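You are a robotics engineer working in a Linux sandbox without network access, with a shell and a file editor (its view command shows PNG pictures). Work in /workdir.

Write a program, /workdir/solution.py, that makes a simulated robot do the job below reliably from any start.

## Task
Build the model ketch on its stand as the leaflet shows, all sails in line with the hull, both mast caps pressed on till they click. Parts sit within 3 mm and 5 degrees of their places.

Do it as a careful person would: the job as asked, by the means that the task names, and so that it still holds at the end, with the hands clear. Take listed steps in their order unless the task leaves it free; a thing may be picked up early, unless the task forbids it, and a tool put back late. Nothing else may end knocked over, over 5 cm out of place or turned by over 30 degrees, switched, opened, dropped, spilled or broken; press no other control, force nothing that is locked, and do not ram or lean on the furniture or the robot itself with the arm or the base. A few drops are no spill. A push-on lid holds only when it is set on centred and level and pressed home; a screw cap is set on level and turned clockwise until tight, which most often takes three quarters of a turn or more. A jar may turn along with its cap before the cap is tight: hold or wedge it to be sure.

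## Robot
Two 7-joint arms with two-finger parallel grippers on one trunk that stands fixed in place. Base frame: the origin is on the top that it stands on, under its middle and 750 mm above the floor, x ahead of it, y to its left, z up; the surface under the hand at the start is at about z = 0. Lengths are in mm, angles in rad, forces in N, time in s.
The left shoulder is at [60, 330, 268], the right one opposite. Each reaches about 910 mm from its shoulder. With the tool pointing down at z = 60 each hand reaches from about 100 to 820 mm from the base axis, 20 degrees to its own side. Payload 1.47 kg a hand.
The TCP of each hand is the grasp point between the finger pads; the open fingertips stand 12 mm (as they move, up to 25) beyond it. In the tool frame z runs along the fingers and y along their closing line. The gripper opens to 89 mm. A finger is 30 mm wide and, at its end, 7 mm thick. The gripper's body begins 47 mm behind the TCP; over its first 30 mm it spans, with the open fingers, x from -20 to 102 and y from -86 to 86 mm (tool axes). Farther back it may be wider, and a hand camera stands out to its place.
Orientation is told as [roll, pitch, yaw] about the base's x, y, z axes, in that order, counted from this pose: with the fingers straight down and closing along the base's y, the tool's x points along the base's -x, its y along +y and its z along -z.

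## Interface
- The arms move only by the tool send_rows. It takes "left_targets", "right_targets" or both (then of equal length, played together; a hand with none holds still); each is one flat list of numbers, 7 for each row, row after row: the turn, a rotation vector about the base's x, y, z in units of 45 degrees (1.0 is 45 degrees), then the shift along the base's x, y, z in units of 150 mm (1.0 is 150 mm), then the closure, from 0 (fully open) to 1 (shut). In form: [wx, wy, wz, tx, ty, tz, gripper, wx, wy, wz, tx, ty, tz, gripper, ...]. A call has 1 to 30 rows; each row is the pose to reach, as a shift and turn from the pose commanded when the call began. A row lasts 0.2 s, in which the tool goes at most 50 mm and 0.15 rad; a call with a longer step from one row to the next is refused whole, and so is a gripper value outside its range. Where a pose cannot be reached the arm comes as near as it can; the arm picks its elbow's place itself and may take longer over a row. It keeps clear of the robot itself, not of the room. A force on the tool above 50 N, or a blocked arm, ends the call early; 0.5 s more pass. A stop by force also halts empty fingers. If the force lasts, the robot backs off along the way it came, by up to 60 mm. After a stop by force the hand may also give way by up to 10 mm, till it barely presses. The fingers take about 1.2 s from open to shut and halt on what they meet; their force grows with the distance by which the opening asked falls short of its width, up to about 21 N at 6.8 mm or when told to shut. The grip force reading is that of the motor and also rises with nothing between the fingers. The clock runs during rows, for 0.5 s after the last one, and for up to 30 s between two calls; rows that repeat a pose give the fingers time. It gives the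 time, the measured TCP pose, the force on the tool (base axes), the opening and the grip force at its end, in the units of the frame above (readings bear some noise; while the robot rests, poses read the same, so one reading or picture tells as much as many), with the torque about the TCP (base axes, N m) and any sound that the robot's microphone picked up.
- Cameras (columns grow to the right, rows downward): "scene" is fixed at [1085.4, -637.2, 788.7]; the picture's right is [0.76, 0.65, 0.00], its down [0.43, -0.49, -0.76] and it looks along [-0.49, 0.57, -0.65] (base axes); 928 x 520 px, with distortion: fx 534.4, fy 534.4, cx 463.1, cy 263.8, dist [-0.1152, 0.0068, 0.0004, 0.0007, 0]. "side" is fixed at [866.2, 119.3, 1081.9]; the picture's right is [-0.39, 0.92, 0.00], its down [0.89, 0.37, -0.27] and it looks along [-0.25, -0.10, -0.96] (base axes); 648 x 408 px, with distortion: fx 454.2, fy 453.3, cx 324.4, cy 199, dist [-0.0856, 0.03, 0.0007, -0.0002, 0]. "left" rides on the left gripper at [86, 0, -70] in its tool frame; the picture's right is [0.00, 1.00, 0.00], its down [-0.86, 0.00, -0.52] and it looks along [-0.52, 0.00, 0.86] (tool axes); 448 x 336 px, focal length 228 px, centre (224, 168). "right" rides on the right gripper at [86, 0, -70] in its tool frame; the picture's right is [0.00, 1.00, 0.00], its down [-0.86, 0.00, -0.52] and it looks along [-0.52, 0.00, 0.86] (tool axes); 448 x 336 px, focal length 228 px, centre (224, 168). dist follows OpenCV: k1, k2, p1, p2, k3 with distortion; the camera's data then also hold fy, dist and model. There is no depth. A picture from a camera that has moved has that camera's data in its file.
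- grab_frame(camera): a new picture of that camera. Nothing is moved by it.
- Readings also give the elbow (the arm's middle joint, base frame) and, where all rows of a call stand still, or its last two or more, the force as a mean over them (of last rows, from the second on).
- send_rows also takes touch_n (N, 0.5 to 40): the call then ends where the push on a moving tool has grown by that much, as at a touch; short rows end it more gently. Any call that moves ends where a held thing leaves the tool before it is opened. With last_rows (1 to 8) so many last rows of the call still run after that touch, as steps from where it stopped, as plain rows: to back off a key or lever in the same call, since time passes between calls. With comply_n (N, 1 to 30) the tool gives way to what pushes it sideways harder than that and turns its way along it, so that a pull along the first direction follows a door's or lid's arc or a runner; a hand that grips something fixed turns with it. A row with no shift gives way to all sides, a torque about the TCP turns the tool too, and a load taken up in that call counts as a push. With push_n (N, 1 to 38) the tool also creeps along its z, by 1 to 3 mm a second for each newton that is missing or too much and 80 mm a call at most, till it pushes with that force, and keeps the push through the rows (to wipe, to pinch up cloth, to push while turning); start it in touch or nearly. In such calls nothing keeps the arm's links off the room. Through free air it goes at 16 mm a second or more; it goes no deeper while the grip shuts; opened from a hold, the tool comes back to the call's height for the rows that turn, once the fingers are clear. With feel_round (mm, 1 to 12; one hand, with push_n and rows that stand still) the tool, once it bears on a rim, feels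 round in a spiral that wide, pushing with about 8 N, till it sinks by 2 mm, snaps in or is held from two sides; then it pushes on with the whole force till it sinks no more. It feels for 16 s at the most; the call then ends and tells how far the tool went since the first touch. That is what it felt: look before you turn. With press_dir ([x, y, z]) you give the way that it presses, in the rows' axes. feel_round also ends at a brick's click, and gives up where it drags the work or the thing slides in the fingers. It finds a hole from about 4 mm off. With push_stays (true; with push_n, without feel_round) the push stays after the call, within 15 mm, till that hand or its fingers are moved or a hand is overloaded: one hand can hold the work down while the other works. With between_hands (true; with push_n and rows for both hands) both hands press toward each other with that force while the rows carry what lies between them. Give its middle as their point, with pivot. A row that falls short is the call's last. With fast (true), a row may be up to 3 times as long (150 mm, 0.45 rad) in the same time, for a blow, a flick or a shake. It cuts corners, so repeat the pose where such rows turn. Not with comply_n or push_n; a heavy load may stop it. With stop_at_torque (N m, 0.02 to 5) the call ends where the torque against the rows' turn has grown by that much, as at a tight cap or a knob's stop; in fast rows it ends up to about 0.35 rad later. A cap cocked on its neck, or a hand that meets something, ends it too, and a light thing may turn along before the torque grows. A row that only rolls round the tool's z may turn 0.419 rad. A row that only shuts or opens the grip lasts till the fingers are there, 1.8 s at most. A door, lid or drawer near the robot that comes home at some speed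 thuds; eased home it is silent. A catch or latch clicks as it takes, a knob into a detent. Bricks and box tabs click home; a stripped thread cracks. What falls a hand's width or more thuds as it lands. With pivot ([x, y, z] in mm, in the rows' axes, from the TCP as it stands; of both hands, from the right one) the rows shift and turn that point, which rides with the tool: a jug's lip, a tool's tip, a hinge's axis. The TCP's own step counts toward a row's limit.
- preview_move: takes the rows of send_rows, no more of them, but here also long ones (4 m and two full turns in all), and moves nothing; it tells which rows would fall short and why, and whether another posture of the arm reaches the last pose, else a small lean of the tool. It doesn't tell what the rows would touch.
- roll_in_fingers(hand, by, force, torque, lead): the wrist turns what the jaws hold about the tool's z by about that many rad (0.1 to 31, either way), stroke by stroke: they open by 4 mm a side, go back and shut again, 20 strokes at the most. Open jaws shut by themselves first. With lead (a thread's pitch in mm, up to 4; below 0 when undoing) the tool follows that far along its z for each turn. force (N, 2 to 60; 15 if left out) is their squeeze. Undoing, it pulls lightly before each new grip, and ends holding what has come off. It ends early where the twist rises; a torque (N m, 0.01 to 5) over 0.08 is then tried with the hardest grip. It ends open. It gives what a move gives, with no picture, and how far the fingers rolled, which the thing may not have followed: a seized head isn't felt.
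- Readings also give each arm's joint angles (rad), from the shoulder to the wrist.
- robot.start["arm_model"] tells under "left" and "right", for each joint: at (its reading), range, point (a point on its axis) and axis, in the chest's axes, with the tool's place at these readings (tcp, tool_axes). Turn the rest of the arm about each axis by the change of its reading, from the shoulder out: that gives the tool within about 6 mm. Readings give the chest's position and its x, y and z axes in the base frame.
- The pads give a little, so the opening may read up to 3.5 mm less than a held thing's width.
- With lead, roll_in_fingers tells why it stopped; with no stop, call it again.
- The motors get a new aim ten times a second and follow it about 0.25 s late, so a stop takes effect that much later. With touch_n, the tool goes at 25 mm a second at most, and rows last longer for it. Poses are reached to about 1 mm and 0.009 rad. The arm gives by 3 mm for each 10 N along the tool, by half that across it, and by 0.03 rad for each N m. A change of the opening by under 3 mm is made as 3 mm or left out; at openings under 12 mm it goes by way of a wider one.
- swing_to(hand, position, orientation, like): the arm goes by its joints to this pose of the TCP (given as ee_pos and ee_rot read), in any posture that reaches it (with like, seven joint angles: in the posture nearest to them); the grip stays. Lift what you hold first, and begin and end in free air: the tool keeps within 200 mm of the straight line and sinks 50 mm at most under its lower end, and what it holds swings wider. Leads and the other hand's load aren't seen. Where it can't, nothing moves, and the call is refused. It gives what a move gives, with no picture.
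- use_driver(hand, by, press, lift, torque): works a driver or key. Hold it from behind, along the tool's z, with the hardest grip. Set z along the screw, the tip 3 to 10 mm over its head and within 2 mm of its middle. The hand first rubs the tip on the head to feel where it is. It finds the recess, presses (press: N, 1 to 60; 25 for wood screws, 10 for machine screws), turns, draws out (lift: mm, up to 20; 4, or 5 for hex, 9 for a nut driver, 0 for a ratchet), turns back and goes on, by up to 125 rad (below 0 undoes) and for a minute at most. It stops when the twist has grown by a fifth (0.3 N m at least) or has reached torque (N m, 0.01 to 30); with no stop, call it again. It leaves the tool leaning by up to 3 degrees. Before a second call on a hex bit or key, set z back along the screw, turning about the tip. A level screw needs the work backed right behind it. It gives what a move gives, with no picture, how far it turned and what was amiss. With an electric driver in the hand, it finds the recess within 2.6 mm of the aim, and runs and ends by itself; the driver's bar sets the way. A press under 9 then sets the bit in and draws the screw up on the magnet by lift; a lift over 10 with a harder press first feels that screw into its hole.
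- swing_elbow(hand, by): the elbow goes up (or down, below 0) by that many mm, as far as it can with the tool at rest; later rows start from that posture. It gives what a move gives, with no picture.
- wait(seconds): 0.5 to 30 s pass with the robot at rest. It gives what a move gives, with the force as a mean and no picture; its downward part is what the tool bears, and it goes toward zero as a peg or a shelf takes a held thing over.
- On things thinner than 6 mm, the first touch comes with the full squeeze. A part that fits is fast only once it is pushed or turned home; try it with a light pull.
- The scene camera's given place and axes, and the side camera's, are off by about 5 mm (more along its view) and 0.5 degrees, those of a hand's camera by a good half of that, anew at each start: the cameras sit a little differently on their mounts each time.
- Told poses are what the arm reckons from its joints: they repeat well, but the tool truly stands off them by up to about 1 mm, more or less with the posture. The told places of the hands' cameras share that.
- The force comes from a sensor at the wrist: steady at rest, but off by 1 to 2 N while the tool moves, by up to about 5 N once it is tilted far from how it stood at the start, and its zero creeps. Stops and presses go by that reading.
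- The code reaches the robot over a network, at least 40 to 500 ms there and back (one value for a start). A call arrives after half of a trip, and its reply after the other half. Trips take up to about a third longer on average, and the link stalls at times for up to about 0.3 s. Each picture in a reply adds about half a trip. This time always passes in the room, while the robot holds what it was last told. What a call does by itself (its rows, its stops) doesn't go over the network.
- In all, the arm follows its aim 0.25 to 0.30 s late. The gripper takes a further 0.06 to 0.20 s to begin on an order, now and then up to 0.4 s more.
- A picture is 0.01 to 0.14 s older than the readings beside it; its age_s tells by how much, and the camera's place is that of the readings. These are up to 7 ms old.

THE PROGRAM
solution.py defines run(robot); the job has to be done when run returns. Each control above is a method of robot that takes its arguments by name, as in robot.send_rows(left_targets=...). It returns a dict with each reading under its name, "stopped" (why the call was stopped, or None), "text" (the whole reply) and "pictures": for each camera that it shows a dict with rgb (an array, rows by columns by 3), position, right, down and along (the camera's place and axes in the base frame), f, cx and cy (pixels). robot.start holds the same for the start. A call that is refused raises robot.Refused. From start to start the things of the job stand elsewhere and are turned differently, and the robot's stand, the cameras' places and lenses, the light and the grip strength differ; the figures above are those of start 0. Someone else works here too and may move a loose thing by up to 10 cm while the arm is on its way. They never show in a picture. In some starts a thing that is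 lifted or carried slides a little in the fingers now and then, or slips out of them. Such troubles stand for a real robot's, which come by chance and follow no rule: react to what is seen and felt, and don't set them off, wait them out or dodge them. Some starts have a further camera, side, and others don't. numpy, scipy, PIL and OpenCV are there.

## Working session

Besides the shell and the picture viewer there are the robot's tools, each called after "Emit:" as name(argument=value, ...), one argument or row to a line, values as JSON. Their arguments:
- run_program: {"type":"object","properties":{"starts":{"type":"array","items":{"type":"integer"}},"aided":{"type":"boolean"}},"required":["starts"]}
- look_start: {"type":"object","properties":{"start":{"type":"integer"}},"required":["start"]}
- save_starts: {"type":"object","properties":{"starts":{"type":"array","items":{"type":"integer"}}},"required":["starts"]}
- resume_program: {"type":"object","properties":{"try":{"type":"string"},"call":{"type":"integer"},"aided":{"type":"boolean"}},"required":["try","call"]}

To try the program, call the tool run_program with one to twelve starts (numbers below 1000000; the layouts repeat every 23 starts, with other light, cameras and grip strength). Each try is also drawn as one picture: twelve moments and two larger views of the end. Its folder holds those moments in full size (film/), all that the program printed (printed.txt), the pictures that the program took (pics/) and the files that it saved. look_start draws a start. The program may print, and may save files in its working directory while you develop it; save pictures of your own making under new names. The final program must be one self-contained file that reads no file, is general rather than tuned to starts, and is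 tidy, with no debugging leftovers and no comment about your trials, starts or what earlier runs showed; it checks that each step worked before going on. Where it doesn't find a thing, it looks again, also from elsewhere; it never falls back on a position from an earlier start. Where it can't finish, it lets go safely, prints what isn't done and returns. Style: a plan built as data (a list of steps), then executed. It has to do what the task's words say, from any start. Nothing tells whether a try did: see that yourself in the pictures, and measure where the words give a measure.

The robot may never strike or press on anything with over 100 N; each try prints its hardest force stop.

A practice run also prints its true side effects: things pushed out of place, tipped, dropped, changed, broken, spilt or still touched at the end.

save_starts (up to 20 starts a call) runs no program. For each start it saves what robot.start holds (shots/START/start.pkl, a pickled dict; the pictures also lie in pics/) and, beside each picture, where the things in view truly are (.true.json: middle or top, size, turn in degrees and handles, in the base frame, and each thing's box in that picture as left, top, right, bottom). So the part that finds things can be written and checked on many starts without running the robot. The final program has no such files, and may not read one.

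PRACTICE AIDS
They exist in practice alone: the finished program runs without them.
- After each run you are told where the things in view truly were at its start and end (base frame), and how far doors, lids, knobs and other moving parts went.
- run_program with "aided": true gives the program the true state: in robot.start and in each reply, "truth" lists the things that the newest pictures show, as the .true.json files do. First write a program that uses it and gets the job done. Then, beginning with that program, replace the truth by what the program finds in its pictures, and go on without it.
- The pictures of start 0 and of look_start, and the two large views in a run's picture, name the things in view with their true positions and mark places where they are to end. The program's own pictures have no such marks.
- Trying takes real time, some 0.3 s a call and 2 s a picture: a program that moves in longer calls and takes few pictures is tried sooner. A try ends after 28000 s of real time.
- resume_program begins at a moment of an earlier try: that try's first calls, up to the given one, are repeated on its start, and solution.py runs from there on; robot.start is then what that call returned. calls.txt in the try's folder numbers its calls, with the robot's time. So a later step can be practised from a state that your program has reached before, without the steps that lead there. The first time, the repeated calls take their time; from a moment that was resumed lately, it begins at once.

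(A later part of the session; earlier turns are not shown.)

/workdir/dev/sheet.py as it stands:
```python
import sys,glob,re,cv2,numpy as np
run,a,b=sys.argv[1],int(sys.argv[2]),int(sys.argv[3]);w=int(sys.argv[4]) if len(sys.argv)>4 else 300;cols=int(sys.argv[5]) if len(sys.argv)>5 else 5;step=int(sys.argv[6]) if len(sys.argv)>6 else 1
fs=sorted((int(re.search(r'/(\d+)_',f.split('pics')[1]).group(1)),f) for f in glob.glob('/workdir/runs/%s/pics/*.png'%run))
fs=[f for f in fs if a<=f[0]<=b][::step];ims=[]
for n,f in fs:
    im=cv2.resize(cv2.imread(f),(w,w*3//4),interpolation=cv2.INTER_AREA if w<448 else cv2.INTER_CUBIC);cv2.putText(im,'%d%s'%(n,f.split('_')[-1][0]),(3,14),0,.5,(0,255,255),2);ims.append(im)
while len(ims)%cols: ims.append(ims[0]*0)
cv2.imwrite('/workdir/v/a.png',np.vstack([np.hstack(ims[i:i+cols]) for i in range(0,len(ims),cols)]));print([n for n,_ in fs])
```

Emit:
run_program(
  starts=[123,126,127,129,130,131,132,133,134,137],
)

```text
start 123: the program ran to its end; ended at 2477 s after 1631 calls; force stops 0; side effects: none; picture: runs/043_start123/film.png
truly, at the start (base frame, mm): red lower hull middle [625.0, -330.0, 28.0], turned 90.0 degrees; blue upper hull middle [683.0, 77.0, 31.0], turned -92.0 degrees; rudder middle [550.0, -452.0, 49.0], turned 90.0 degrees; bowsprit middle [550.0, 209.0, 25.0], turned -75.0 degrees; deck cabin middle [527.0, -306.0, 25.0], turned -30.0 degrees; lifebuoy middle [644.0, -146.0, 15.0], turned -29.0 degrees; water cask middle [484.0, -243.0, 21.0], turned -105.0 degrees; dinghy middle [596.0, 120.0, 19.0], turned 56.0 degrees; fore hatch middle [474.0, 63.0, 18.0], turned 113.0 degrees; long mast middle [475.0, 295.0, 109.0], turned 90.0 degrees; short mast middle [475.0, -495.0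, 71.0], turned 90.0 degrees; large sail middle [360.0, -396.0, 75.0], turned 90.0 degrees; topsail middle [360.0, 256.0, 42.0], turned 90.0 degrees; small sail middle [445.0, -399.0, 63.0], turned 90.0 degrees; foresail middle [440.0, 188.0, 84.0], turned 90.0 degrees; mast cap middle [540.0, -208.0, 18.0], turned -34.0 degrees
truly, at the end (base frame, mm): red lower hull middle [450.0, -109.0, 58.0], turned 90.0 degrees; blue upper hull middle [450.0, -109.0, 88.0], turned 90.0 degrees; rudder middle [451.0, -260.0, 78.0], turned 90.0 degrees; bowsprit middle [449.0, 53.0, 91.0], turned -148.0 degrees; deck cabin middle [451.0, -176.0, 101.0], turned -90.0 degrees; lifebuoy middle [451.0, -176.0, 111.0], turned -48.0 degrees; water cask middle [450.0, -143.0, 97.0], turned -66.0 degrees; dinghy middle [450.0, -101.0, 95.0], turned 90.0 degrees; fore hatch middle [450.0, -38.0, 94.0], turned 90.0 degrees; long mast middle [450.0, -67.0, 185.0], turned -78.0 degrees; short mast middle [451.0, -211.0, 147.0], turned -107.0 degrees; large sail middle [451.0, -127.0, 175.0], turned 91.0 degrees; topsail middle [451.0, -107.0, 236.0], turned 91.0 degrees; small sail middle [450.0, -249.0, 162.0], turned 89.0 degrees; foresail middle [450.0, 22.0, 160.0], turned 90.0 degrees; mast cap middle [451.0, -212.0, 204.0], turned 172.0 degrees
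Setback: the hatch slipped out
The ketch is built.

start 126: the program ran to its end; ended at 2066 s after 1497 calls; force stops 0; side effects: none; picture: runs/043_start126/film.png
truly, at the start (base frame, mm): red lower hull middle [725.0, -380.0, 28.0], turned 90.0 degrees; blue upper hull middle [725.0, 80.0, 34.0], turned 90.0 degrees; rudder middle [650.0, -502.0, 49.0], turned 90.0 degrees; bowsprit middle [650.0, 159.0, 25.0], turned -83.0 degrees; deck cabin middle [613.0, -358.0, 25.0], turned 134.0 degrees; lifebuoy middle [784.0, -61.0, 4.0], turned -160.0 degrees; water cask middle [667.0, -83.0, 21.0], turned -113.0 degrees; dinghy middle [783.0, -159.0, 14.0], turned 51.0 degrees; fore hatch middle [638.0, 72.0, 18.0], turned -121.0 degrees; long mast middle [575.0, 245.0, 109.0], turned 90.0 degrees; short mast middle [575.0, -545.0, 71.0], turned 90.0 degrees; large sail middle [460.0, -446.0, 75.0], turned 90.0 degrees; topsail middle [460.0, 206.0, 42.0], turned 90.0 degrees; small sail middle [545.0, -449.0, 63.0], turned 90.0 degrees; foresail middle [540.0, 138.0, 84.0], turned 90.0 degrees; mast cap middle [695.0, -143.0, 18.0], turned -135.0 degrees
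truly, at the end (base frame, mm): red lower hull middle [550.0, -159.0, 58.0], turned 90.0 degrees; blue upper hull middle [550.0, -159.0, 88.0], turned 90.0 degrees; rudder middle [550.0, -310.0, 78.0], turned 90.0 degrees; bowsprit middle [549.0, 3.0, 91.0], turned -105.0 degrees; deck cabin middle [550.0, -226.0, 101.0], turned 90.0 degrees; lifebuoy middle [550.0, -227.0, 111.0], turned -56.0 degrees; water cask middle [550.0, -194.0, 97.0], turned 143.0 degrees; dinghy middle [550.0, -152.0, 95.0], turned -90.0 degrees; fore hatch middle [550.0, -89.0, 94.0], turned -180.0 degrees; long mast middle [550.0, -117.0, 185.0], turned 45.0 degrees; short mast middle [550.0, -261.0, 147.0], turned -167.0 degrees; large sail middle [551.0, -178.0, 174.0], turned 92.0 degrees; topsail middle [551.0, -157.0, 236.0], turned 92.0 degrees; small sail middle [550.0, -300.0, 162.0], turned 90.0 degrees; foresail middle [549.0, -28.0, 160.0], turned 90.0 degrees; mast cap middle [550.0, -120.0, 280.0], turned 126.0 degrees
Setback: the foresail does not sit right
The ketch is built.

start 127: the program ran to its end; ended at 2696 s after 1716 calls; force stops 0; side effects: none; picture: runs/043_start127/film.png
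truly, at the start (base frame, mm): red lower hull middle [675.0, -280.0, 28.0], turned 90.0 degrees; blue upper hull middle [675.0, 180.0, 34.0], turned 90.0 degrees; rudder middle [600.0, -402.0, 49.0], turned 90.0 degrees; bowsprit middle [600.0, 259.0, 25.0], turned -78.0 degrees; deck cabin middle [458.0, -437.0, 25.0], turned -26.0 degrees; lifebuoy middle [686.0, -42.0, 15.0], turned 169.0 degrees; water cask middle [571.0, -27.0, 21.0], turned 109.0 degrees; dinghy middle [730.0, -67.0, 13.0], turned 93.0 degrees; fore hatch middle [570.0, -122.0, 18.0], turned -10.0 degrees; long mast middle [525.0, 345.0, 109.0], turned 90.0 degrees; short mast middle [525.0, -445.0, 71.0], turned 90.0 degrees; large sail middle [410.0, -346.0, 75.0], turned 90.0 degrees; topsail middle [410.0, 306.0, 42.0], turned 90.0 degrees; small sail middle [495.0, -349.0, 63.0], turned 90.0 degrees; foresail middle [490.0, 238.0, 84.0], turned 90.0 degrees; mast cap middle [568.0, 151.0, 18.0], turned 29.0 degrees
truly, at the end (base frame, mm): red lower hull middle [500.0, -59.0, 58.0], turned 90.0 degrees; blue upper hull middle [500.0, -59.0, 88.0], turned 90.0 degrees; rudder middle [500.0, -210.0, 78.0], turned 90.0 degrees; bowsprit middle [499.0, 103.0, 91.0], turned -134.0 degrees; deck cabin middle [499.0, -127.0, 101.0], turned -90.0 degrees; lifebuoy middle [500.0, -127.0, 111.0], turned 99.0 degrees; water cask middle [500.0, -94.0, 97.0], turned -160.0 degrees; dinghy middle [500.0, -52.0, 95.0], turned 89.0 degrees; fore hatch middle [500.0, 12.0, 94.0], turned 90.0 degrees; long mast middle [500.0, -17.0, 185.0], turned -148.0 degrees; short mast middle [500.0, -161.0, 147.0], turned -58.0 degrees; large sail middle [499.0, -78.0, 175.0], turned 89.0 degrees; topsail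 middle [499.0, -57.0, 236.0], turned 89.0 degrees; small sail middle [499.0, -199.0, 162.0], turned 88.0 degrees; foresail middle [500.0, 72.0, 160.0], turned 90.0 degrees; mast cap middle [500.0, -162.0, 204.0], turned 152.0 degrees
Setback: the rudder slipped out
Setback: no free way
Setback: no free way
Setback: no free way
Setback: no free way
Setback: no free way
The ketch is built.

start 129: the program ran to its end; ended at 2123 s after 1583 calls; force stops 0; side effects: none; picture: runs/043_start129/film.png
truly, at the start (base frame, mm): red lower hull middle [625.0, -330.0, 28.0], turned 90.0 degrees; blue upper hull middle [626.0, 184.0, 34.0], turned 96.0 degrees; rudder middle [550.0, -452.0, 49.0], turned 90.0 degrees; bowsprit middle [550.0, 209.0, 25.0], turned -82.0 degrees; deck cabin middle [495.0, -336.0, 25.0], turned -165.0 degrees; lifebuoy middle [502.0, -268.0, 15.0], turned -166.0 degrees; water cask middle [552.0, -181.0, 21.0], turned 8.0 degrees; dinghy middle [527.0, -109.0, 19.0], turned -59.0 degrees; fore hatch middle [471.0, 227.0, 18.0], turned 160.0 degrees; long mast middle [475.0, 295.0, 109.0], turned 90.0 degrees; short mast middle [475.0, -495.0, 71.0], turned 90.0 degrees; large sail middle [360.0, -396.0, 75.0], turned 90.0 degrees; topsail middle [360.0, 256.0, 42.0], turned 90.0 degrees; small sail middle [445.0, -399.0, 63.0], turned 90.0 degrees; foresail middle [440.0, 188.0, 84.0], turned 90.0 degrees; mast cap middle [523.0, -37.0, 18.0], turned 54.0 degrees
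truly, at the end (base frame, mm): red lower hull middle [450.0, -110.0, 58.0], turned 90.0 degrees; blue upper hull middle [450.0, -110.0, 88.0], turned 90.0 degrees; rudder middle [451.0, -260.0, 78.0], turned 90.0 degrees; bowsprit middle [449.0, 52.0, 91.0], turned -143.0 degrees; deck cabin middle [451.0, -177.0, 101.0], turned 90.0 degrees; lifebuoy middle [451.0, -177.0, 111.0], turned -23.0 degrees; water cask middle [450.0, -145.0, 97.0], turned 2.0 degrees; dinghy middle [450.0, -102.0, 95.0], turned -90.0 degrees; fore hatch middle [450.0, -40.0, 94.0], turned 0.0 degrees; long mast middle [450.0, -68.0, 185.0], turned -101.0 degrees; short mast middle [451.0, -211.0, 147.0], turned -40.0 degrees; large sail middle [451.0, -128.0, 175.0], turned 91.0 degrees; topsail middle [450.0, -108.0, 236.0], turned 91.0 degrees; small sail middle [452.0, -250.0, 162.0], turned 91.0 degrees; foresail middle [449.0, 21.0, 160.0], turned 90.0 degrees; mast cap middle [450.0, -70.0, 280.0], turned 85.0 degrees
Setback: the lifebuoy is not where it was
Setback: the mizzen cap is not where it was
The ketch is built.

start 130: the program ran to its end; ended at 3389 s after 1929 calls; force stops 0; side effects: none; picture: runs/043_start130/film.png
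truly, at the start (base frame, mm): red lower hull middle [725.0, -380.0, 28.0], turned 90.0 degrees; blue upper hull middle [770.0, 92.0, 34.0], turned -84.0 degrees; rudder middle [650.0, -502.0, 49.0], turned 90.0 degrees; bowsprit middle [650.0, 159.0, 25.0], turned -90.0 degrees; deck cabin middle [650.0, -405.0, 25.0], turned 90.0 degrees; lifebuoy middle [630.0, -236.0, 15.0], turned -74.0 degrees; water cask middle [700.0, -106.0, 21.0], turned -13.0 degrees; dinghy middle [584.0, -304.0, 19.0], turned 142.0 degrees; fore hatch middle [780.0, -346.0, 13.0], turned -80.0 degrees; long mast middle [575.0, 245.0, 109.0], turned 90.0 degrees; short mast middle [575.0, -545.0, 71.0], turned 90.0 degrees; large sail middle [460.0, -446.0, 75.0], turned 90.0 degrees; topsail middle [460.0, 206.0, 42.0], turned 90.0 degrees; small sail middle [545.0, -449.0, 63.0], turned 90.0 degrees; foresail middle [540.0, 138.0, 84.0], turned 90.0 degrees; mast cap middle [784.0, -97.0, 8.0], turned 83.0 degrees
truly, at the end (base frame, mm): red lower hull middle [550.0, -160.0, 58.0], turned 90.0 degrees; blue upper hull middle [550.0, -160.0, 88.0], turned 89.0 degrees; rudder middle [549.0, -311.0, 78.0], turned 89.0 degrees; bowsprit middle [552.0, 2.0, 91.0], turned -135.0 degrees; deck cabin middle [549.0, -227.0, 101.0], turned 89.0 degrees; lifebuoy middle [550.0, -228.0, 111.0], turned -178.0 degrees; water cask middle [550.0, -195.0, 97.0], turned -117.0 degrees; dinghy middle [550.0, -152.0, 95.0], turned 89.0 degrees; fore hatch middle [551.0, -90.0, 94.0], turned -1.0 degrees; long mast middle [550.0, -118.0, 185.0], turned 63.0 degrees; short mast middle [549.0, -262.0, 147.0], turned -169.0 degrees; large sail middle [551.0, -179.0, 175.0], turned 90.0 degrees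; topsail middle [549.0, -158.0, 236.0], turned 88.0 degrees; small sail middle [549.0, -300.0, 162.0], turned 89.0 degrees; foresail middle [552.0, -29.0, 160.0], turned 89.0 degrees; mast cap middle [550.0, -121.0, 280.0], turned 43.0 degrees
Setback: the cask slipped out
Setback: the foresail does not sit right
The ketch is built.

start 131: the program ran to its end; ended at 2624 s after 1456 calls; force stops 0; side effects: none; picture: runs/043_start131/film.png
truly, at the start (base frame, mm): red lower hull middle [675.0, -280.0, 28.0], turned 90.0 degrees; blue upper hull middle [707.0, 187.0, 34.0], turned -88.0 degrees; rudder middle [600.0, -402.0, 49.0], turned 90.0 degrees; bowsprit middle [600.0, 259.0, 25.0], turned -90.0 degrees; deck cabin middle [516.0, -489.0, 20.0], turned -37.0 degrees; lifebuoy middle [612.0, -191.0, 15.0], turned -163.0 degrees; water cask middle [549.0, 111.0, 21.0], turned 111.0 degrees; dinghy middle [610.0, 73.0, 19.0], turned -114.0 degrees; fore hatch middle [657.0, -60.0, 18.0], turned -164.0 degrees; long mast middle [525.0, 345.0, 109.0], turned 90.0 degrees; short mast middle [525.0, -445.0, 71.0], turned 90.0 degrees; large sail middle [410.0, -346.0, 75.0], turned 90.0 degrees; topsail middle [410.0, 306.0, 42.0], turned 90.0 degrees; small sail middle [495.0, -349.0, 63.0], turned 90.0 degrees; foresail middle [490.0, 238.0, 84.0], turned 90.0 degrees; mast cap middle [626.0, 399.0, 7.0], turned -87.0 degrees
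truly, at the end (base frame, mm): red lower hull middle [500.0, -59.0, 58.0], turned 90.0 degrees; blue upper hull middle [500.0, -59.0, 88.0], turned 90.0 degrees; rudder middle [501.0, -210.0, 78.0], turned 90.0 degrees; bowsprit middle [499.0, 103.0, 91.0], turned -131.0 degrees; deck cabin middle [500.0, -127.0, 101.0], turned 90.0 degrees; lifebuoy middle [500.0, -127.0, 111.0], turned 134.0 degrees; water cask middle [500.0, -93.0, 97.0], turned 11.0 degrees; dinghy middle [500.0, -51.0, 95.0], turned -90.0 degrees; fore hatch middle [499.0, 11.0, 94.0], turned -90.0 degrees; long mast middle [500.0, -17.0, 184.0], turned 100.0 degrees; short mast middle [500.0, -161.0, 147.0], turned 153.0 degrees; large sail middle [499.0, -77.0, 174.0], turned 90.0 degrees; topsail middle [499.0, -57.0, 236.0], turned 89.0 degrees; small sail middle [499.0, -199.0, 162.0], turned 89.0 degrees; foresail middle [499.0, 72.0, 160.0], turned 90.0 degrees; mast cap middle [500.0, -19.0, 281.0], turned -147.0 degrees
The ketch is built.

start 132: the program ran to its end; ended at 1895 s after 1476 calls; force stops 0; side effects: none; picture: runs/043_start132/film.png
truly, at the start (base frame, mm): red lower hull middle [625.0, -330.0, 28.0], turned 90.0 degrees; blue upper hull middle [614.0, 230.0, 34.0], turned 91.0 degrees; rudder middle [550.0, -452.0, 49.0], turned 90.0 degrees; bowsprit middle [550.0, 209.0, 25.0], turned -77.0 degrees; deck cabin middle [456.0, -563.0, 15.0], turned 80.0 degrees; lifebuoy middle [664.0, -135.0, 15.0], turned 141.0 degrees; water cask middle [594.0, -7.0, 21.0], turned -92.0 degrees; dinghy middle [490.0, -287.0, 19.0], turned 161.0 degrees; fore hatch middle [634.0, -81.0, 18.0], turned 20.0 degrees; long mast middle [475.0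, 295.0, 109.0], turned 90.0 degrees; short mast middle [475.0, -495.0, 71.0], turned 90.0 degrees; large sail middle [360.0, -396.0, 75.0], turned 90.0 degrees; topsail middle [360.0, 256.0, 42.0], turned 90.0 degrees; small sail middle [445.0, -399.0, 63.0], turned 90.0 degrees; foresail middle [440.0, 188.0, 84.0], turned 90.0 degrees; mast cap middle [680.0, 37.0, 7.0], turned -85.0 degrees
truly, at the end (base frame, mm): red lower hull middle [450.0, -109.0, 58.0], turned 90.0 degrees; blue upper hull middle [450.0, -109.0, 88.0], turned 90.0 degrees; rudder middle [449.0, -260.0, 78.0], turned 90.0 degrees; bowsprit middle [450.0, 53.0, 91.0], turned -134.0 degrees; deck cabin middle [449.0, -176.0, 101.0], turned 90.0 degrees; lifebuoy middle [449.0, -176.0, 111.0], turned 31.0 degrees; water cask middle [449.0, -143.0, 97.0], turned -92.0 degrees; dinghy middle [450.0, -101.0, 95.0], turned 89.0 degrees; fore hatch middle [450.0, -38.0, 94.0], turned 90.0 degrees; long mast middle [450.0, -67.0, 185.0], turned -75.0 degrees; short mast middle [449.0, -211.0, 147.0], turned 146.0 degrees; large sail middle [450.0, -127.0, 175.0], turned 90.0 degrees; topsail middle [450.0, -107.0, 236.0], turned 90.0 degrees; small sail middle [448.0, -249.0, 162.0], turned 89.0 degrees; foresail middle [450.0, 22.0, 160.0], turned 90.0 degrees; mast cap middle [450.0, -69.0, 280.0], turned 33.0 degrees
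Setback: the blue hull slipped out
The ketch is built.

start 133: the program ran to its end; ended at 2375 s after 1635 calls; force stops 0; side effects: none; picture: runs/043_start133/film.png
truly, at the start (base frame, mm): red lower hull middle [725.0, -330.0, 28.0], turned 90.0 degrees; blue upper hull middle [725.0, 130.0, 34.0], turned 90.0 degrees; rudder middle [650.0, -452.0, 49.0], turned 90.0 degrees; bowsprit middle [650.0, 209.0, 25.0], turned -77.0 degrees; deck cabin middle [626.0, -354.0, 25.0], turned 128.0 degrees; lifebuoy middle [603.0, -283.0, 15.0], turned -98.0 degrees; water cask middle [640.0, 26.0, 21.0], turned -91.0 degrees; dinghy middle [751.0, -98.0, 19.0], turned 40.0 degrees; fore hatch middle [641.0, -83.0, 18.0], turned 106.0 degrees; long mast middle [575.0, 295.0, 109.0], turned 90.0 degrees; short mast middle [575.0, -495.0, 71.0], turned 90.0 degrees; large sail middle [460.0, -396.0, 75.0], turned 90.0 degrees; topsail middle [460.0, 256.0, 42.0], turned 90.0 degrees; small sail middle [545.0, -399.0, 63.0], turned 90.0 degrees; foresail middle [540.0, 188.0, 84.0], turned 90.0 degrees; mast cap middle [585.0, 24.0, 18.0], turned -37.0 degrees
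truly, at the end (base frame, mm): red lower hull middle [550.0, -109.0, 58.0], turned 90.0 degrees; blue upper hull middle [550.0, -109.0, 88.0], turned 90.0 degrees; rudder middle [551.0, -260.0, 78.0], turned 90.0 degrees; bowsprit middle [549.0, 53.0, 91.0], turned -144.0 degrees; deck cabin middle [550.0, -177.0, 101.0], turned 90.0 degrees; lifebuoy middle [550.0, -177.0, 111.0], turned 171.0 degrees; water cask middle [550.0, -144.0, 97.0], turned -19.0 degrees; dinghy middle [550.0, -101.0, 95.0], turned -90.0 degrees; fore hatch middle [550.0, -38.0, 94.0], turned 0.0 degrees; long mast middle [550.0, -67.0, 185.0], turned 55.0 degrees; short mast middle [550.0, -210.0, 147.0], turned 159.0 degrees; large sail middle [549.0, -127.0, 175.0], turned 89.0 degrees; topsail middle [550.0, -107.0, 236.0], turned 90.0 degrees; small sail middle [549.0, -249.0, 162.0], turned 89.0 degrees; foresail middle [549.0, 22.0, 160.0], turned 90.0 degrees; mast cap middle [550.0, -212.0, 204.0], turned -177.0 degrees
Setback: the arm falls short
Setback: the arm falls short
Setback: the arm falls short
Setback: the arm falls short
Setback: the arm falls short
Setback: the arm falls short
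Setback: the arm falls short
Stopped: the arm falls short. Not done: fit main cap, press main cap, check rudder, check bowsprit, check cask, check hatch, check dinghy, check cabin, check lifebuoy, check foresail, trim small sail, trim topsail, trim large sail

start 134: the program ran to its end; ended at 2060 s after 1460 calls; force stops 0; side effects: none; picture: runs/043_start134/film.png
truly, at the start (base frame, mm): red lower hull middle [725.0, -280.0, 28.0], turned 90.0 degrees; blue upper hull middle [769.0, 217.0, 34.0], turned 90.0 degrees; rudder middle [650.0, -402.0, 49.0], turned 90.0 degrees; bowsprit middle [650.0, 259.0, 25.0], turned -94.0 degrees; deck cabin middle [722.0, -484.0, 21.0], turned -84.0 degrees; lifebuoy middle [596.0, 67.0, 15.0], turned 40.0 degrees; water cask middle [719.0, -52.0, 21.0], turned -46.0 degrees; dinghy middle [614.0, -253.0, 19.0], turned -169.0 degrees; fore hatch middle [711.0, -11.0, 18.0], turned -88.0 degrees; long mast middle [575.0, 345.0, 109.0], turned 90.0 degrees; short mast middle [575.0, -445.0, 71.0], turned 90.0 degrees; large sail middle [460.0, -346.0, 75.0], turned 90.0 degrees; topsail middle [460.0, 306.0, 42.0], turned 90.0 degrees; small sail middle [545.0, -349.0, 63.0], turned 90.0 degrees; foresail middle [540.0, 238.0, 84.0], turned 90.0 degrees; mast cap middle [620.0, 243.0, 18.0], turned 144.0 degrees
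truly, at the end (base frame, mm): red lower hull middle [550.0, -59.0, 58.0], turned 90.0 degrees; blue upper hull middle [550.0, -59.0, 88.0], turned 90.0 degrees; rudder middle [551.0, -210.0, 78.0], turned 90.0 degrees; bowsprit middle [550.0, 103.0, 91.0], turned -159.0 degrees; deck cabin middle [550.0, -127.0, 101.0], turned -90.0 degrees; lifebuoy middle [550.0, -127.0, 111.0], turned 119.0 degrees; water cask middle [550.0, -94.0, 97.0], turned 40.0 degrees; dinghy middle [550.0, -51.0, 95.0], turned 90.0 degrees; fore hatch middle [550.0, 12.0, 94.0], turned -180.0 degrees; long mast middle [550.0, -17.0, 185.0], turned 93.0 degrees; short mast middle [551.0, -160.0, 147.0], turned 118.0 degrees; large sail middle [549.0, -77.0, 174.0], turned 89.0 degrees; topsail middle [550.0, -57.0, 236.0], turned 90.0 degrees; small sail middle [549.0, -199.0, 162.0], turned 88.0 degrees; foresail middle [550.0, 72.0, 160.0], turned 90.0 degrees; mast cap middle [550.0, -19.0, 280.0], turned 50.0 degrees
The ketch is built.

start 137: the program ran to its end; ended at 2242 s after 1507 calls; force stops 0; side effects: none; picture: runs/043_start137/film.png
truly, at the start (base frame, mm): red lower hull middle [675.0, -280.0, 28.0], turned 90.0 degrees; blue upper hull middle [675.0, 180.0, 34.0], turned 90.0 degrees; rudder middle [600.0, -402.0, 49.0], turned 90.0 degrees; bowsprit middle [600.0, 259.0, 25.0], turned -79.0 degrees; deck cabin middle [627.0, -489.0, 20.0], turned 79.0 degrees; lifebuoy middle [523.0, -201.0, 15.0], turned -174.0 degrees; water cask middle [540.0, 164.0, 21.0], turned -76.0 degrees; dinghy middle [719.0, -64.0, 19.0], turned -84.0 degrees; fore hatch middle [561.0, 244.0, 18.0], turned -131.0 degrees; long mast middle [525.0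, 345.0, 109.0], turned 90.0 degrees; short mast middle [525.0, -445.0, 71.0], turned 90.0 degrees; large sail middle [410.0, -346.0, 75.0], turned 90.0 degrees; topsail middle [410.0, 306.0, 42.0], turned 90.0 degrees; small sail middle [495.0, -349.0, 63.0], turned 90.0 degrees; foresail middle [490.0, 238.0, 84.0], turned 90.0 degrees; mast cap middle [576.0, 131.0, 18.0], turned 147.0 degrees
truly, at the end (base frame, mm): red lower hull middle [500.0, -59.0, 58.0], turned 90.0 degrees; blue upper hull middle [500.0, -59.0, 88.0], turned 90.0 degrees; rudder middle [500.0, -210.0, 78.0], turned 90.0 degrees; bowsprit middle [500.0, 103.0, 91.0], turned -145.0 degrees; deck cabin middle [500.0, -127.0, 101.0], turned 90.0 degrees; lifebuoy middle [500.0, -127.0, 111.0], turned 64.0 degrees; water cask middle [500.0, -94.0, 97.0], turned -159.0 degrees; dinghy middle [500.0, -52.0, 95.0], turned -89.0 degrees; fore hatch middle [500.0, 11.0, 94.0], turned -180.0 degrees; long mast middle [500.0, -17.0, 185.0], turned -35.0 degrees; short mast middle [500.0, -161.0, 147.0], turned 158.0 degrees; large sail middle [500.0, -78.0, 174.0], turned 89.0 degrees; topsail middle [500.0, -57.0, 236.0], turned 90.0 degrees; small sail middle [499.0, -200.0, 162.0], turned 88.0 degrees; foresail middle [500.0, 72.0, 160.0], turned 90.0 degrees; mast cap middle [500.0, -162.0, 204.0], turned 178.0 degrees
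The ketch is built.
```

```bash
cd /workdir/runs/043_start133; tail -130 calls.txt | awk '{printf "%s:%s:%s ", $1,$2,substr($4,1,7)} END{print ""}' | sed 's/:send_ro//g'; cd ../../dev; python sheet.py 043_start133 1380 1700 214 7
```

```text
1506:2129.0 1507:2130.3:swing_e 1508:2132.5 1509:2134.8 1510:2136.2:swing_e 1511:2137.6 1512:2138.5 1513:2139.4 1514:2141.5 1515:2143.2 1516:2146.2 1517:2147.9 1518:2149.2 1519:2150.3 1520:2150.4:grab_fr 1521:2152.3 1522:2154.6 1523:2156.8 1524:2159.5 1525:2161.0 1526:2162.0 1527:2162.2:grab_fr 1528:2175.9 1529:2178.2 1530:2179.0 1531:2180.1 1532:2180.2:grab_fr 1533:2182.7 1534:2185.0 1535:2187.3 1536:2188.4 1537:2188.5:grab_fr 1538:2191.5 1539:2193.7 1540:2196.0 1541:2197.1:swing_e 1542:2199.4 1543:2200.5 1544:2201.5 1545:2201.7:grab_fr 1546:2204.1 1547:2206.4 1548:2208.1 1549:2209.1 1550:2209.3:grab_fr 1551:2214.0 1552:2216.3 1553:2217.5:swing_e 1554:2218.6 1555:2220.3 1556:2221.6:swing_e 1557:2223.8 1558:2226.1 1559:2227.3:swing_e 1560:2229.6 1561:2232.0 1562:2233.3:swing_e 1563:2234.8 1564:2235.7 1565:2236.5 1566:2238.6 1567:2239.7:swing_e 1568:2241.6 1569:2244.0 1570:2246.2 1571:2248.5 1572:2249.5 1573:2249.7:grab_fr 1574:2252.3 1575:2255.3 1576:2257.6 1577:2259.5 1578:2260.9 1579:2262.0 1580:2262.1:grab_fr 1581:2276.5 1582:2278.7 1583:2279.6 1584:2280.7 1585:2280.8:grab_fr 1586:2283.3 1587:2285.6 1588:2287.8 1589:2288.9 1590:2289.0:grab_fr 1591:2292.0 1592:2294.2 1593:2296.5 1594:2297.6:swing_e 1595:2300.0 1596:2301.1 1597:2302.2 1598:2302.3:grab_fr 1599:2304.7 1600:2307.0 1601:2308.7 1602:2309.7 1603:2309.9:grab_fr 1604:2314.7 1605:2316.9 1606:2318.2:swing_e 1607:2319.2 1608:2320.7 1609:2322.0:swing_e 1610:2324.3 1611:2326.7 1612:2328.0:swing_e 1613:2330.2 1614:2332.5 1615:2333.8:swing_e 1616:2335.3 1617:2336.1 1618:2337.0 1619:2339.1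 1620:2340.9 1621:2343.4 1622:2345.2 1623:2346.5 1624:2347.5 1625:2347.7:grab_fr 1626:2349.4 1627:2351.7 1628:2354.0 1629:2356.1 1630:2357.5 1631:2358.6 1632:2358.8:grab_fr 1633:2371.6 1634:2374.1 1635:2375.4 
[1384, 1390, 1398, 1403, 1426, 1433, 1438, 1444, 1452, 1457, 1480, 1487, 1492, 1497, 1506, 1511, 1533, 1540, 1545, 1550, 1558, 1564, 1586, 1593, 1598, 1603, 1611, 1616, 1640, 1647, 1652, 1657, 1665, 1670, 1693, 1700]
```

View /workdir/v/a.png

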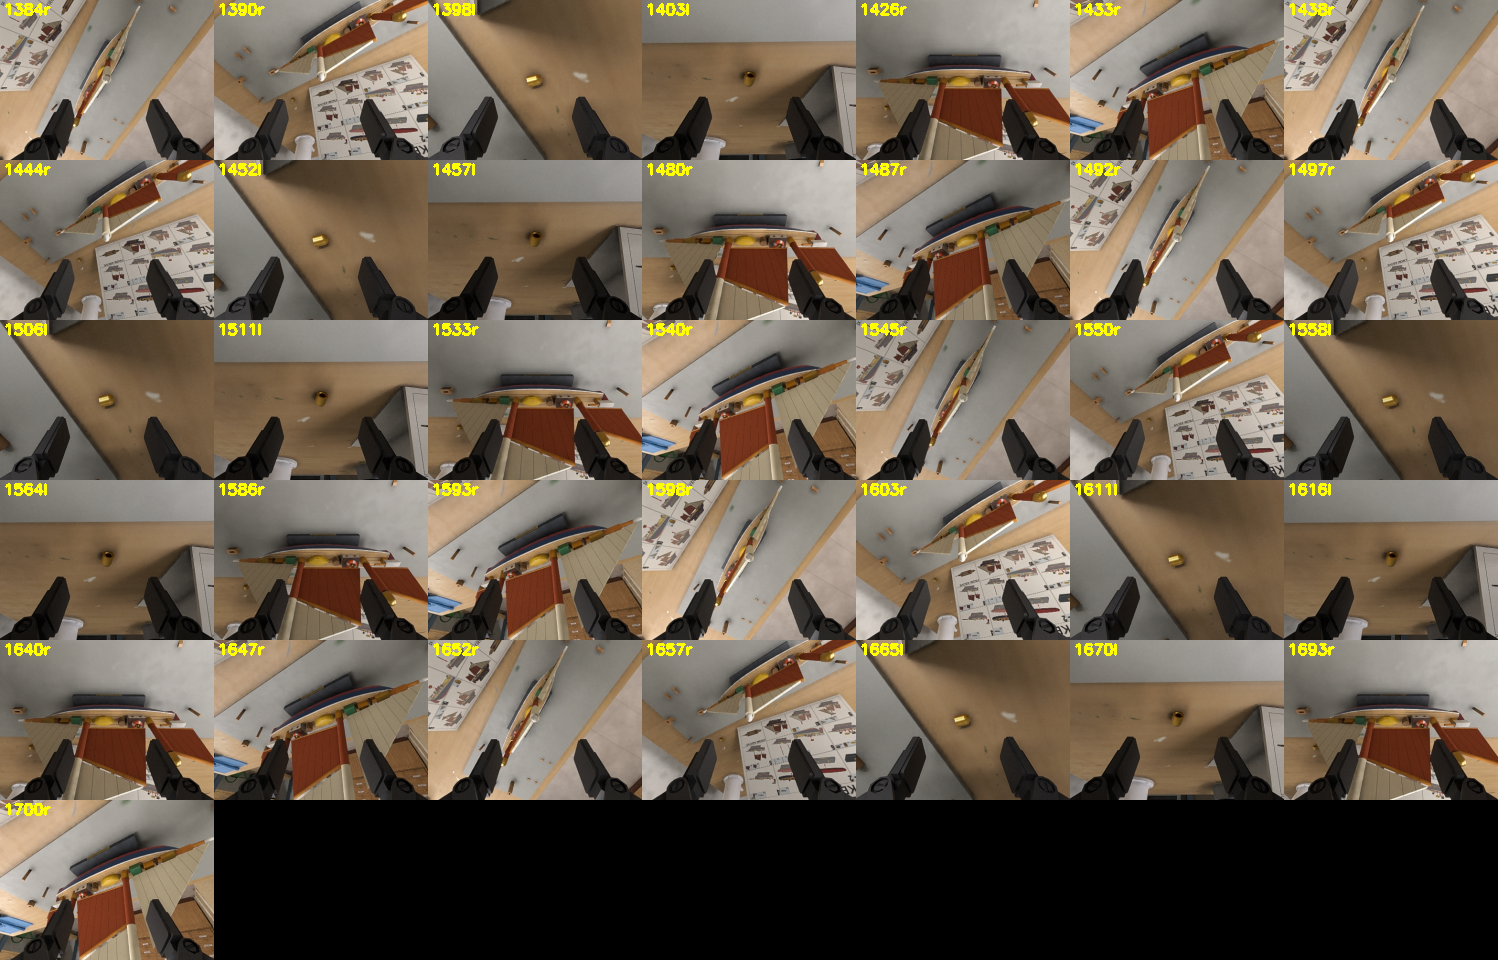

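View /workdir/runs/043_start133/film.png

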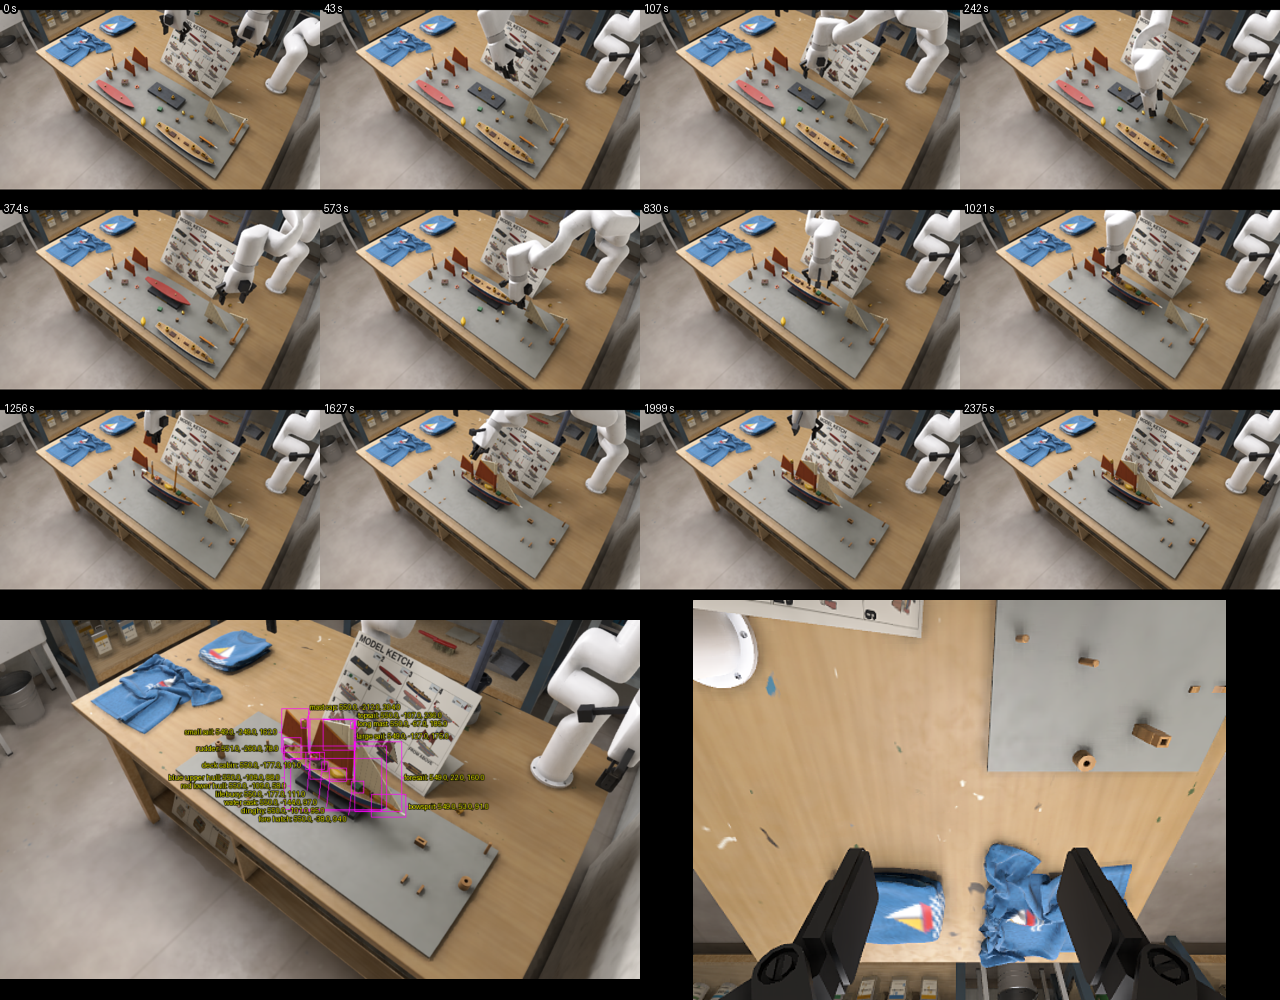

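```bash
cd /workdir; ls; ls dev; wc -l solution.py dev/p*.py; ls runs | tail -15
```

```text
__pycache__
all_truth.txt
dev
dev_bak1
dev_bak2
dev_bak3
dev_bak4
dev_bak5
dev_bak6
dev_bak7
dev_bak8
pics
runs
shots
solution.py
start0
v
b.sh
cases.pkl
cases.py
d1.py
devlib.py
dims.pkl
e1.py
e2.py
e3.py
e4.py
e5.py
e6.py
e7.py
e8.py
e9.py
final.py
geo.py
kin0.py
lg.sh
lib0.py
lk.sh
m1.py
m10.py
m11.py
m12.py
m13.py
m14.py
m15.py
m16.py
m17.py
m18.py
m19.py
m2.py
m20.py
m21.py
m22.py
m23.py
m24.py
m25.py
m3.py
m4.py
m5.py
m6.py
m7.py
m8.py
m9.py
meas.py
mk.sh
mkcases.py
mount1.pkl
mount7.pkl
mounts13.pkl
mounts8.pkl
o1.txt
o2.txt
old_p2.py
p1_core.py
p2_parts.py
p3_view.py
p4_fit.py
p5_arm.py
p6_plan.py
p7_find.py
p8_job.py
p9_do.py
p9_old.txt
poses.pkl
prof.out
sheet.py
show.py
showlog.py
slides.pkl
stats.py
stats2.py
stats3.py
sub.py
t1.py
t10.py
t11.py
t12.py
t13.py
t14.py
t15.py
t16.py
t17.py
t18.py
t19.py
t2.py
t20.py
t21.py
t22.py
t23.py
t24.py
t25.py
t26.py
t27.py
t28.py
t29.py
t3.py
t30.py
t31.py
t32.py
t33.py
t34.py
t35.py
t36.py
t37.py
t38.py
t39.py
t4.py
t40.py
t41.py
t42.py
t43.py
t44.py
t45.py
t46.py
t47.py
t48.py
t49.py
t5.py
t50.py
t51.py
t52.py
t53.py
t54.py
t55.py
t56.py
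t57.py
t58.py
t59.py
t6.py
t60.py
t61.py
t62.py
t63.py
t64.py
t65.py
t66.py
t67.py
t68.py
t69.py
t7.py
t70.py
t71.py
t7lib.py
t8.py
t9.py
tile.py
x.py
xdrop.py
xf.py
xl.py
xp.py
xs.py
  2716 solution.py
   247 dev/p1_core.py
   224 dev/p2_parts.py
   176 dev/p3_view.py
   111 dev/p4_fit.py
   155 dev/p5_arm.py
   393 dev/p6_plan.py
   429 dev/p7_find.py
   429 dev/p8_job.py
   584 dev/p9_do.py
  5464 total
040_start120
040_start122
041_start115
041_start138
042_start119
043_start123
043_start126
043_start127
043_start129
043_start130
043_start131
043_start132
043_start133
043_start134
043_start137
```

```bash
cd /workdir; tail -60 runs/043_start133/printed.txt; grep -n "misses\|handy\|NoWay" dev/p*.py
```

```text
Setback: the arm falls short
Setback: the arm falls short
Setback: the arm falls short
Setback: the arm falls short
Setback: the arm falls short
Setback: the arm falls short
Setback: the arm falls short
Stopped: the arm falls short. Not done: fit main cap, press main cap, check rudder, check bowsprit, check cask, check hatch, check dinghy, check cabin, check lifebuoy, check foresail, trim small sail, trim topsail, trim large sail
dev/p4_fit.py:60:                misses = miss(*term)
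dev/p4_fit.py:61:                jacobian = np.zeros((len(misses), len(change)))
dev/p4_fit.py:66:                            jacobian[:, 6 * k + j] = (miss(*term) - misses) / 0.01
dev/p4_fit.py:68:                weights = 0.5 * term[5] / (1 + (misses / (0.33 * reach)) ** 2) ** 2
dev/p4_fit.py:70:                slope = slope + jacobian.T @ (weights * misses)
dev/p6_plan.py:81:class NoWay(Setback):
dev/p6_plan.py:125:    raise NoWay("no free way")
dev/p6_plan.py:206:        kind, shunned = part.kind, part.misses if spares is TAKING else ()
dev/p7_find.py:16:    handy: bool = False  # whether it lies so that one move will take it to its seat
dev/p7_find.py:19:    misses: list = field(default_factory=list)  # tool poses with which it could not be taken
dev/p8_job.py:155:            raise NoWay("the arm falls short")
dev/p8_job.py:180:            with suppress(NoWay):
dev/p8_job.py:183:        raise NoWay(f"no view of the {body.name}")
dev/p8_job.py:202:            with suppress(NoWay):
dev/p8_job.py:321:        part.tumbled, part.support, part.handy = part.tumbled or part.support != "ground", None, False
dev/p8_job.py:342:            if score > kind.sure * (area.share if len(part.misses) < 2 or area is areas[-1] else 1):
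dev/p9_do.py:68:    def make_handy(self, part, due):
dev/p9_do.py:75:            note(f"  handy? {part.name} {direct and round(float(direct.cost))}")
dev/p9_do.py:78:                part.handy = bool(direct or self.relay(part))
dev/p9_do.py:79:                if part.handy or not stopover and not (due and self.shove(part)):
dev/p9_do.py:116:        part.pose, part.carrier, part.support, part.handy, part.built = pose, arm.side, None, False, False
dev/p9_do.py:117:        arm.held, arm.source, part.misses, part.clicks = part, source, [], self.clicks()
dev/p9_do.py:125:        part.misses.append(tool)
dev/p9_do.py:356:            part.handy = False
dev/p9_do.py:395:            if not other.built and not other.handy and other.pose is not None and other.support != "seat":
dev/p9_do.py:396:                self.make_handy(other, other is part)
dev/p9_do.py:432:            raise NoWay("no room for the hand")
dev/p9_do.py:483:                with suppress(NoWay):
```

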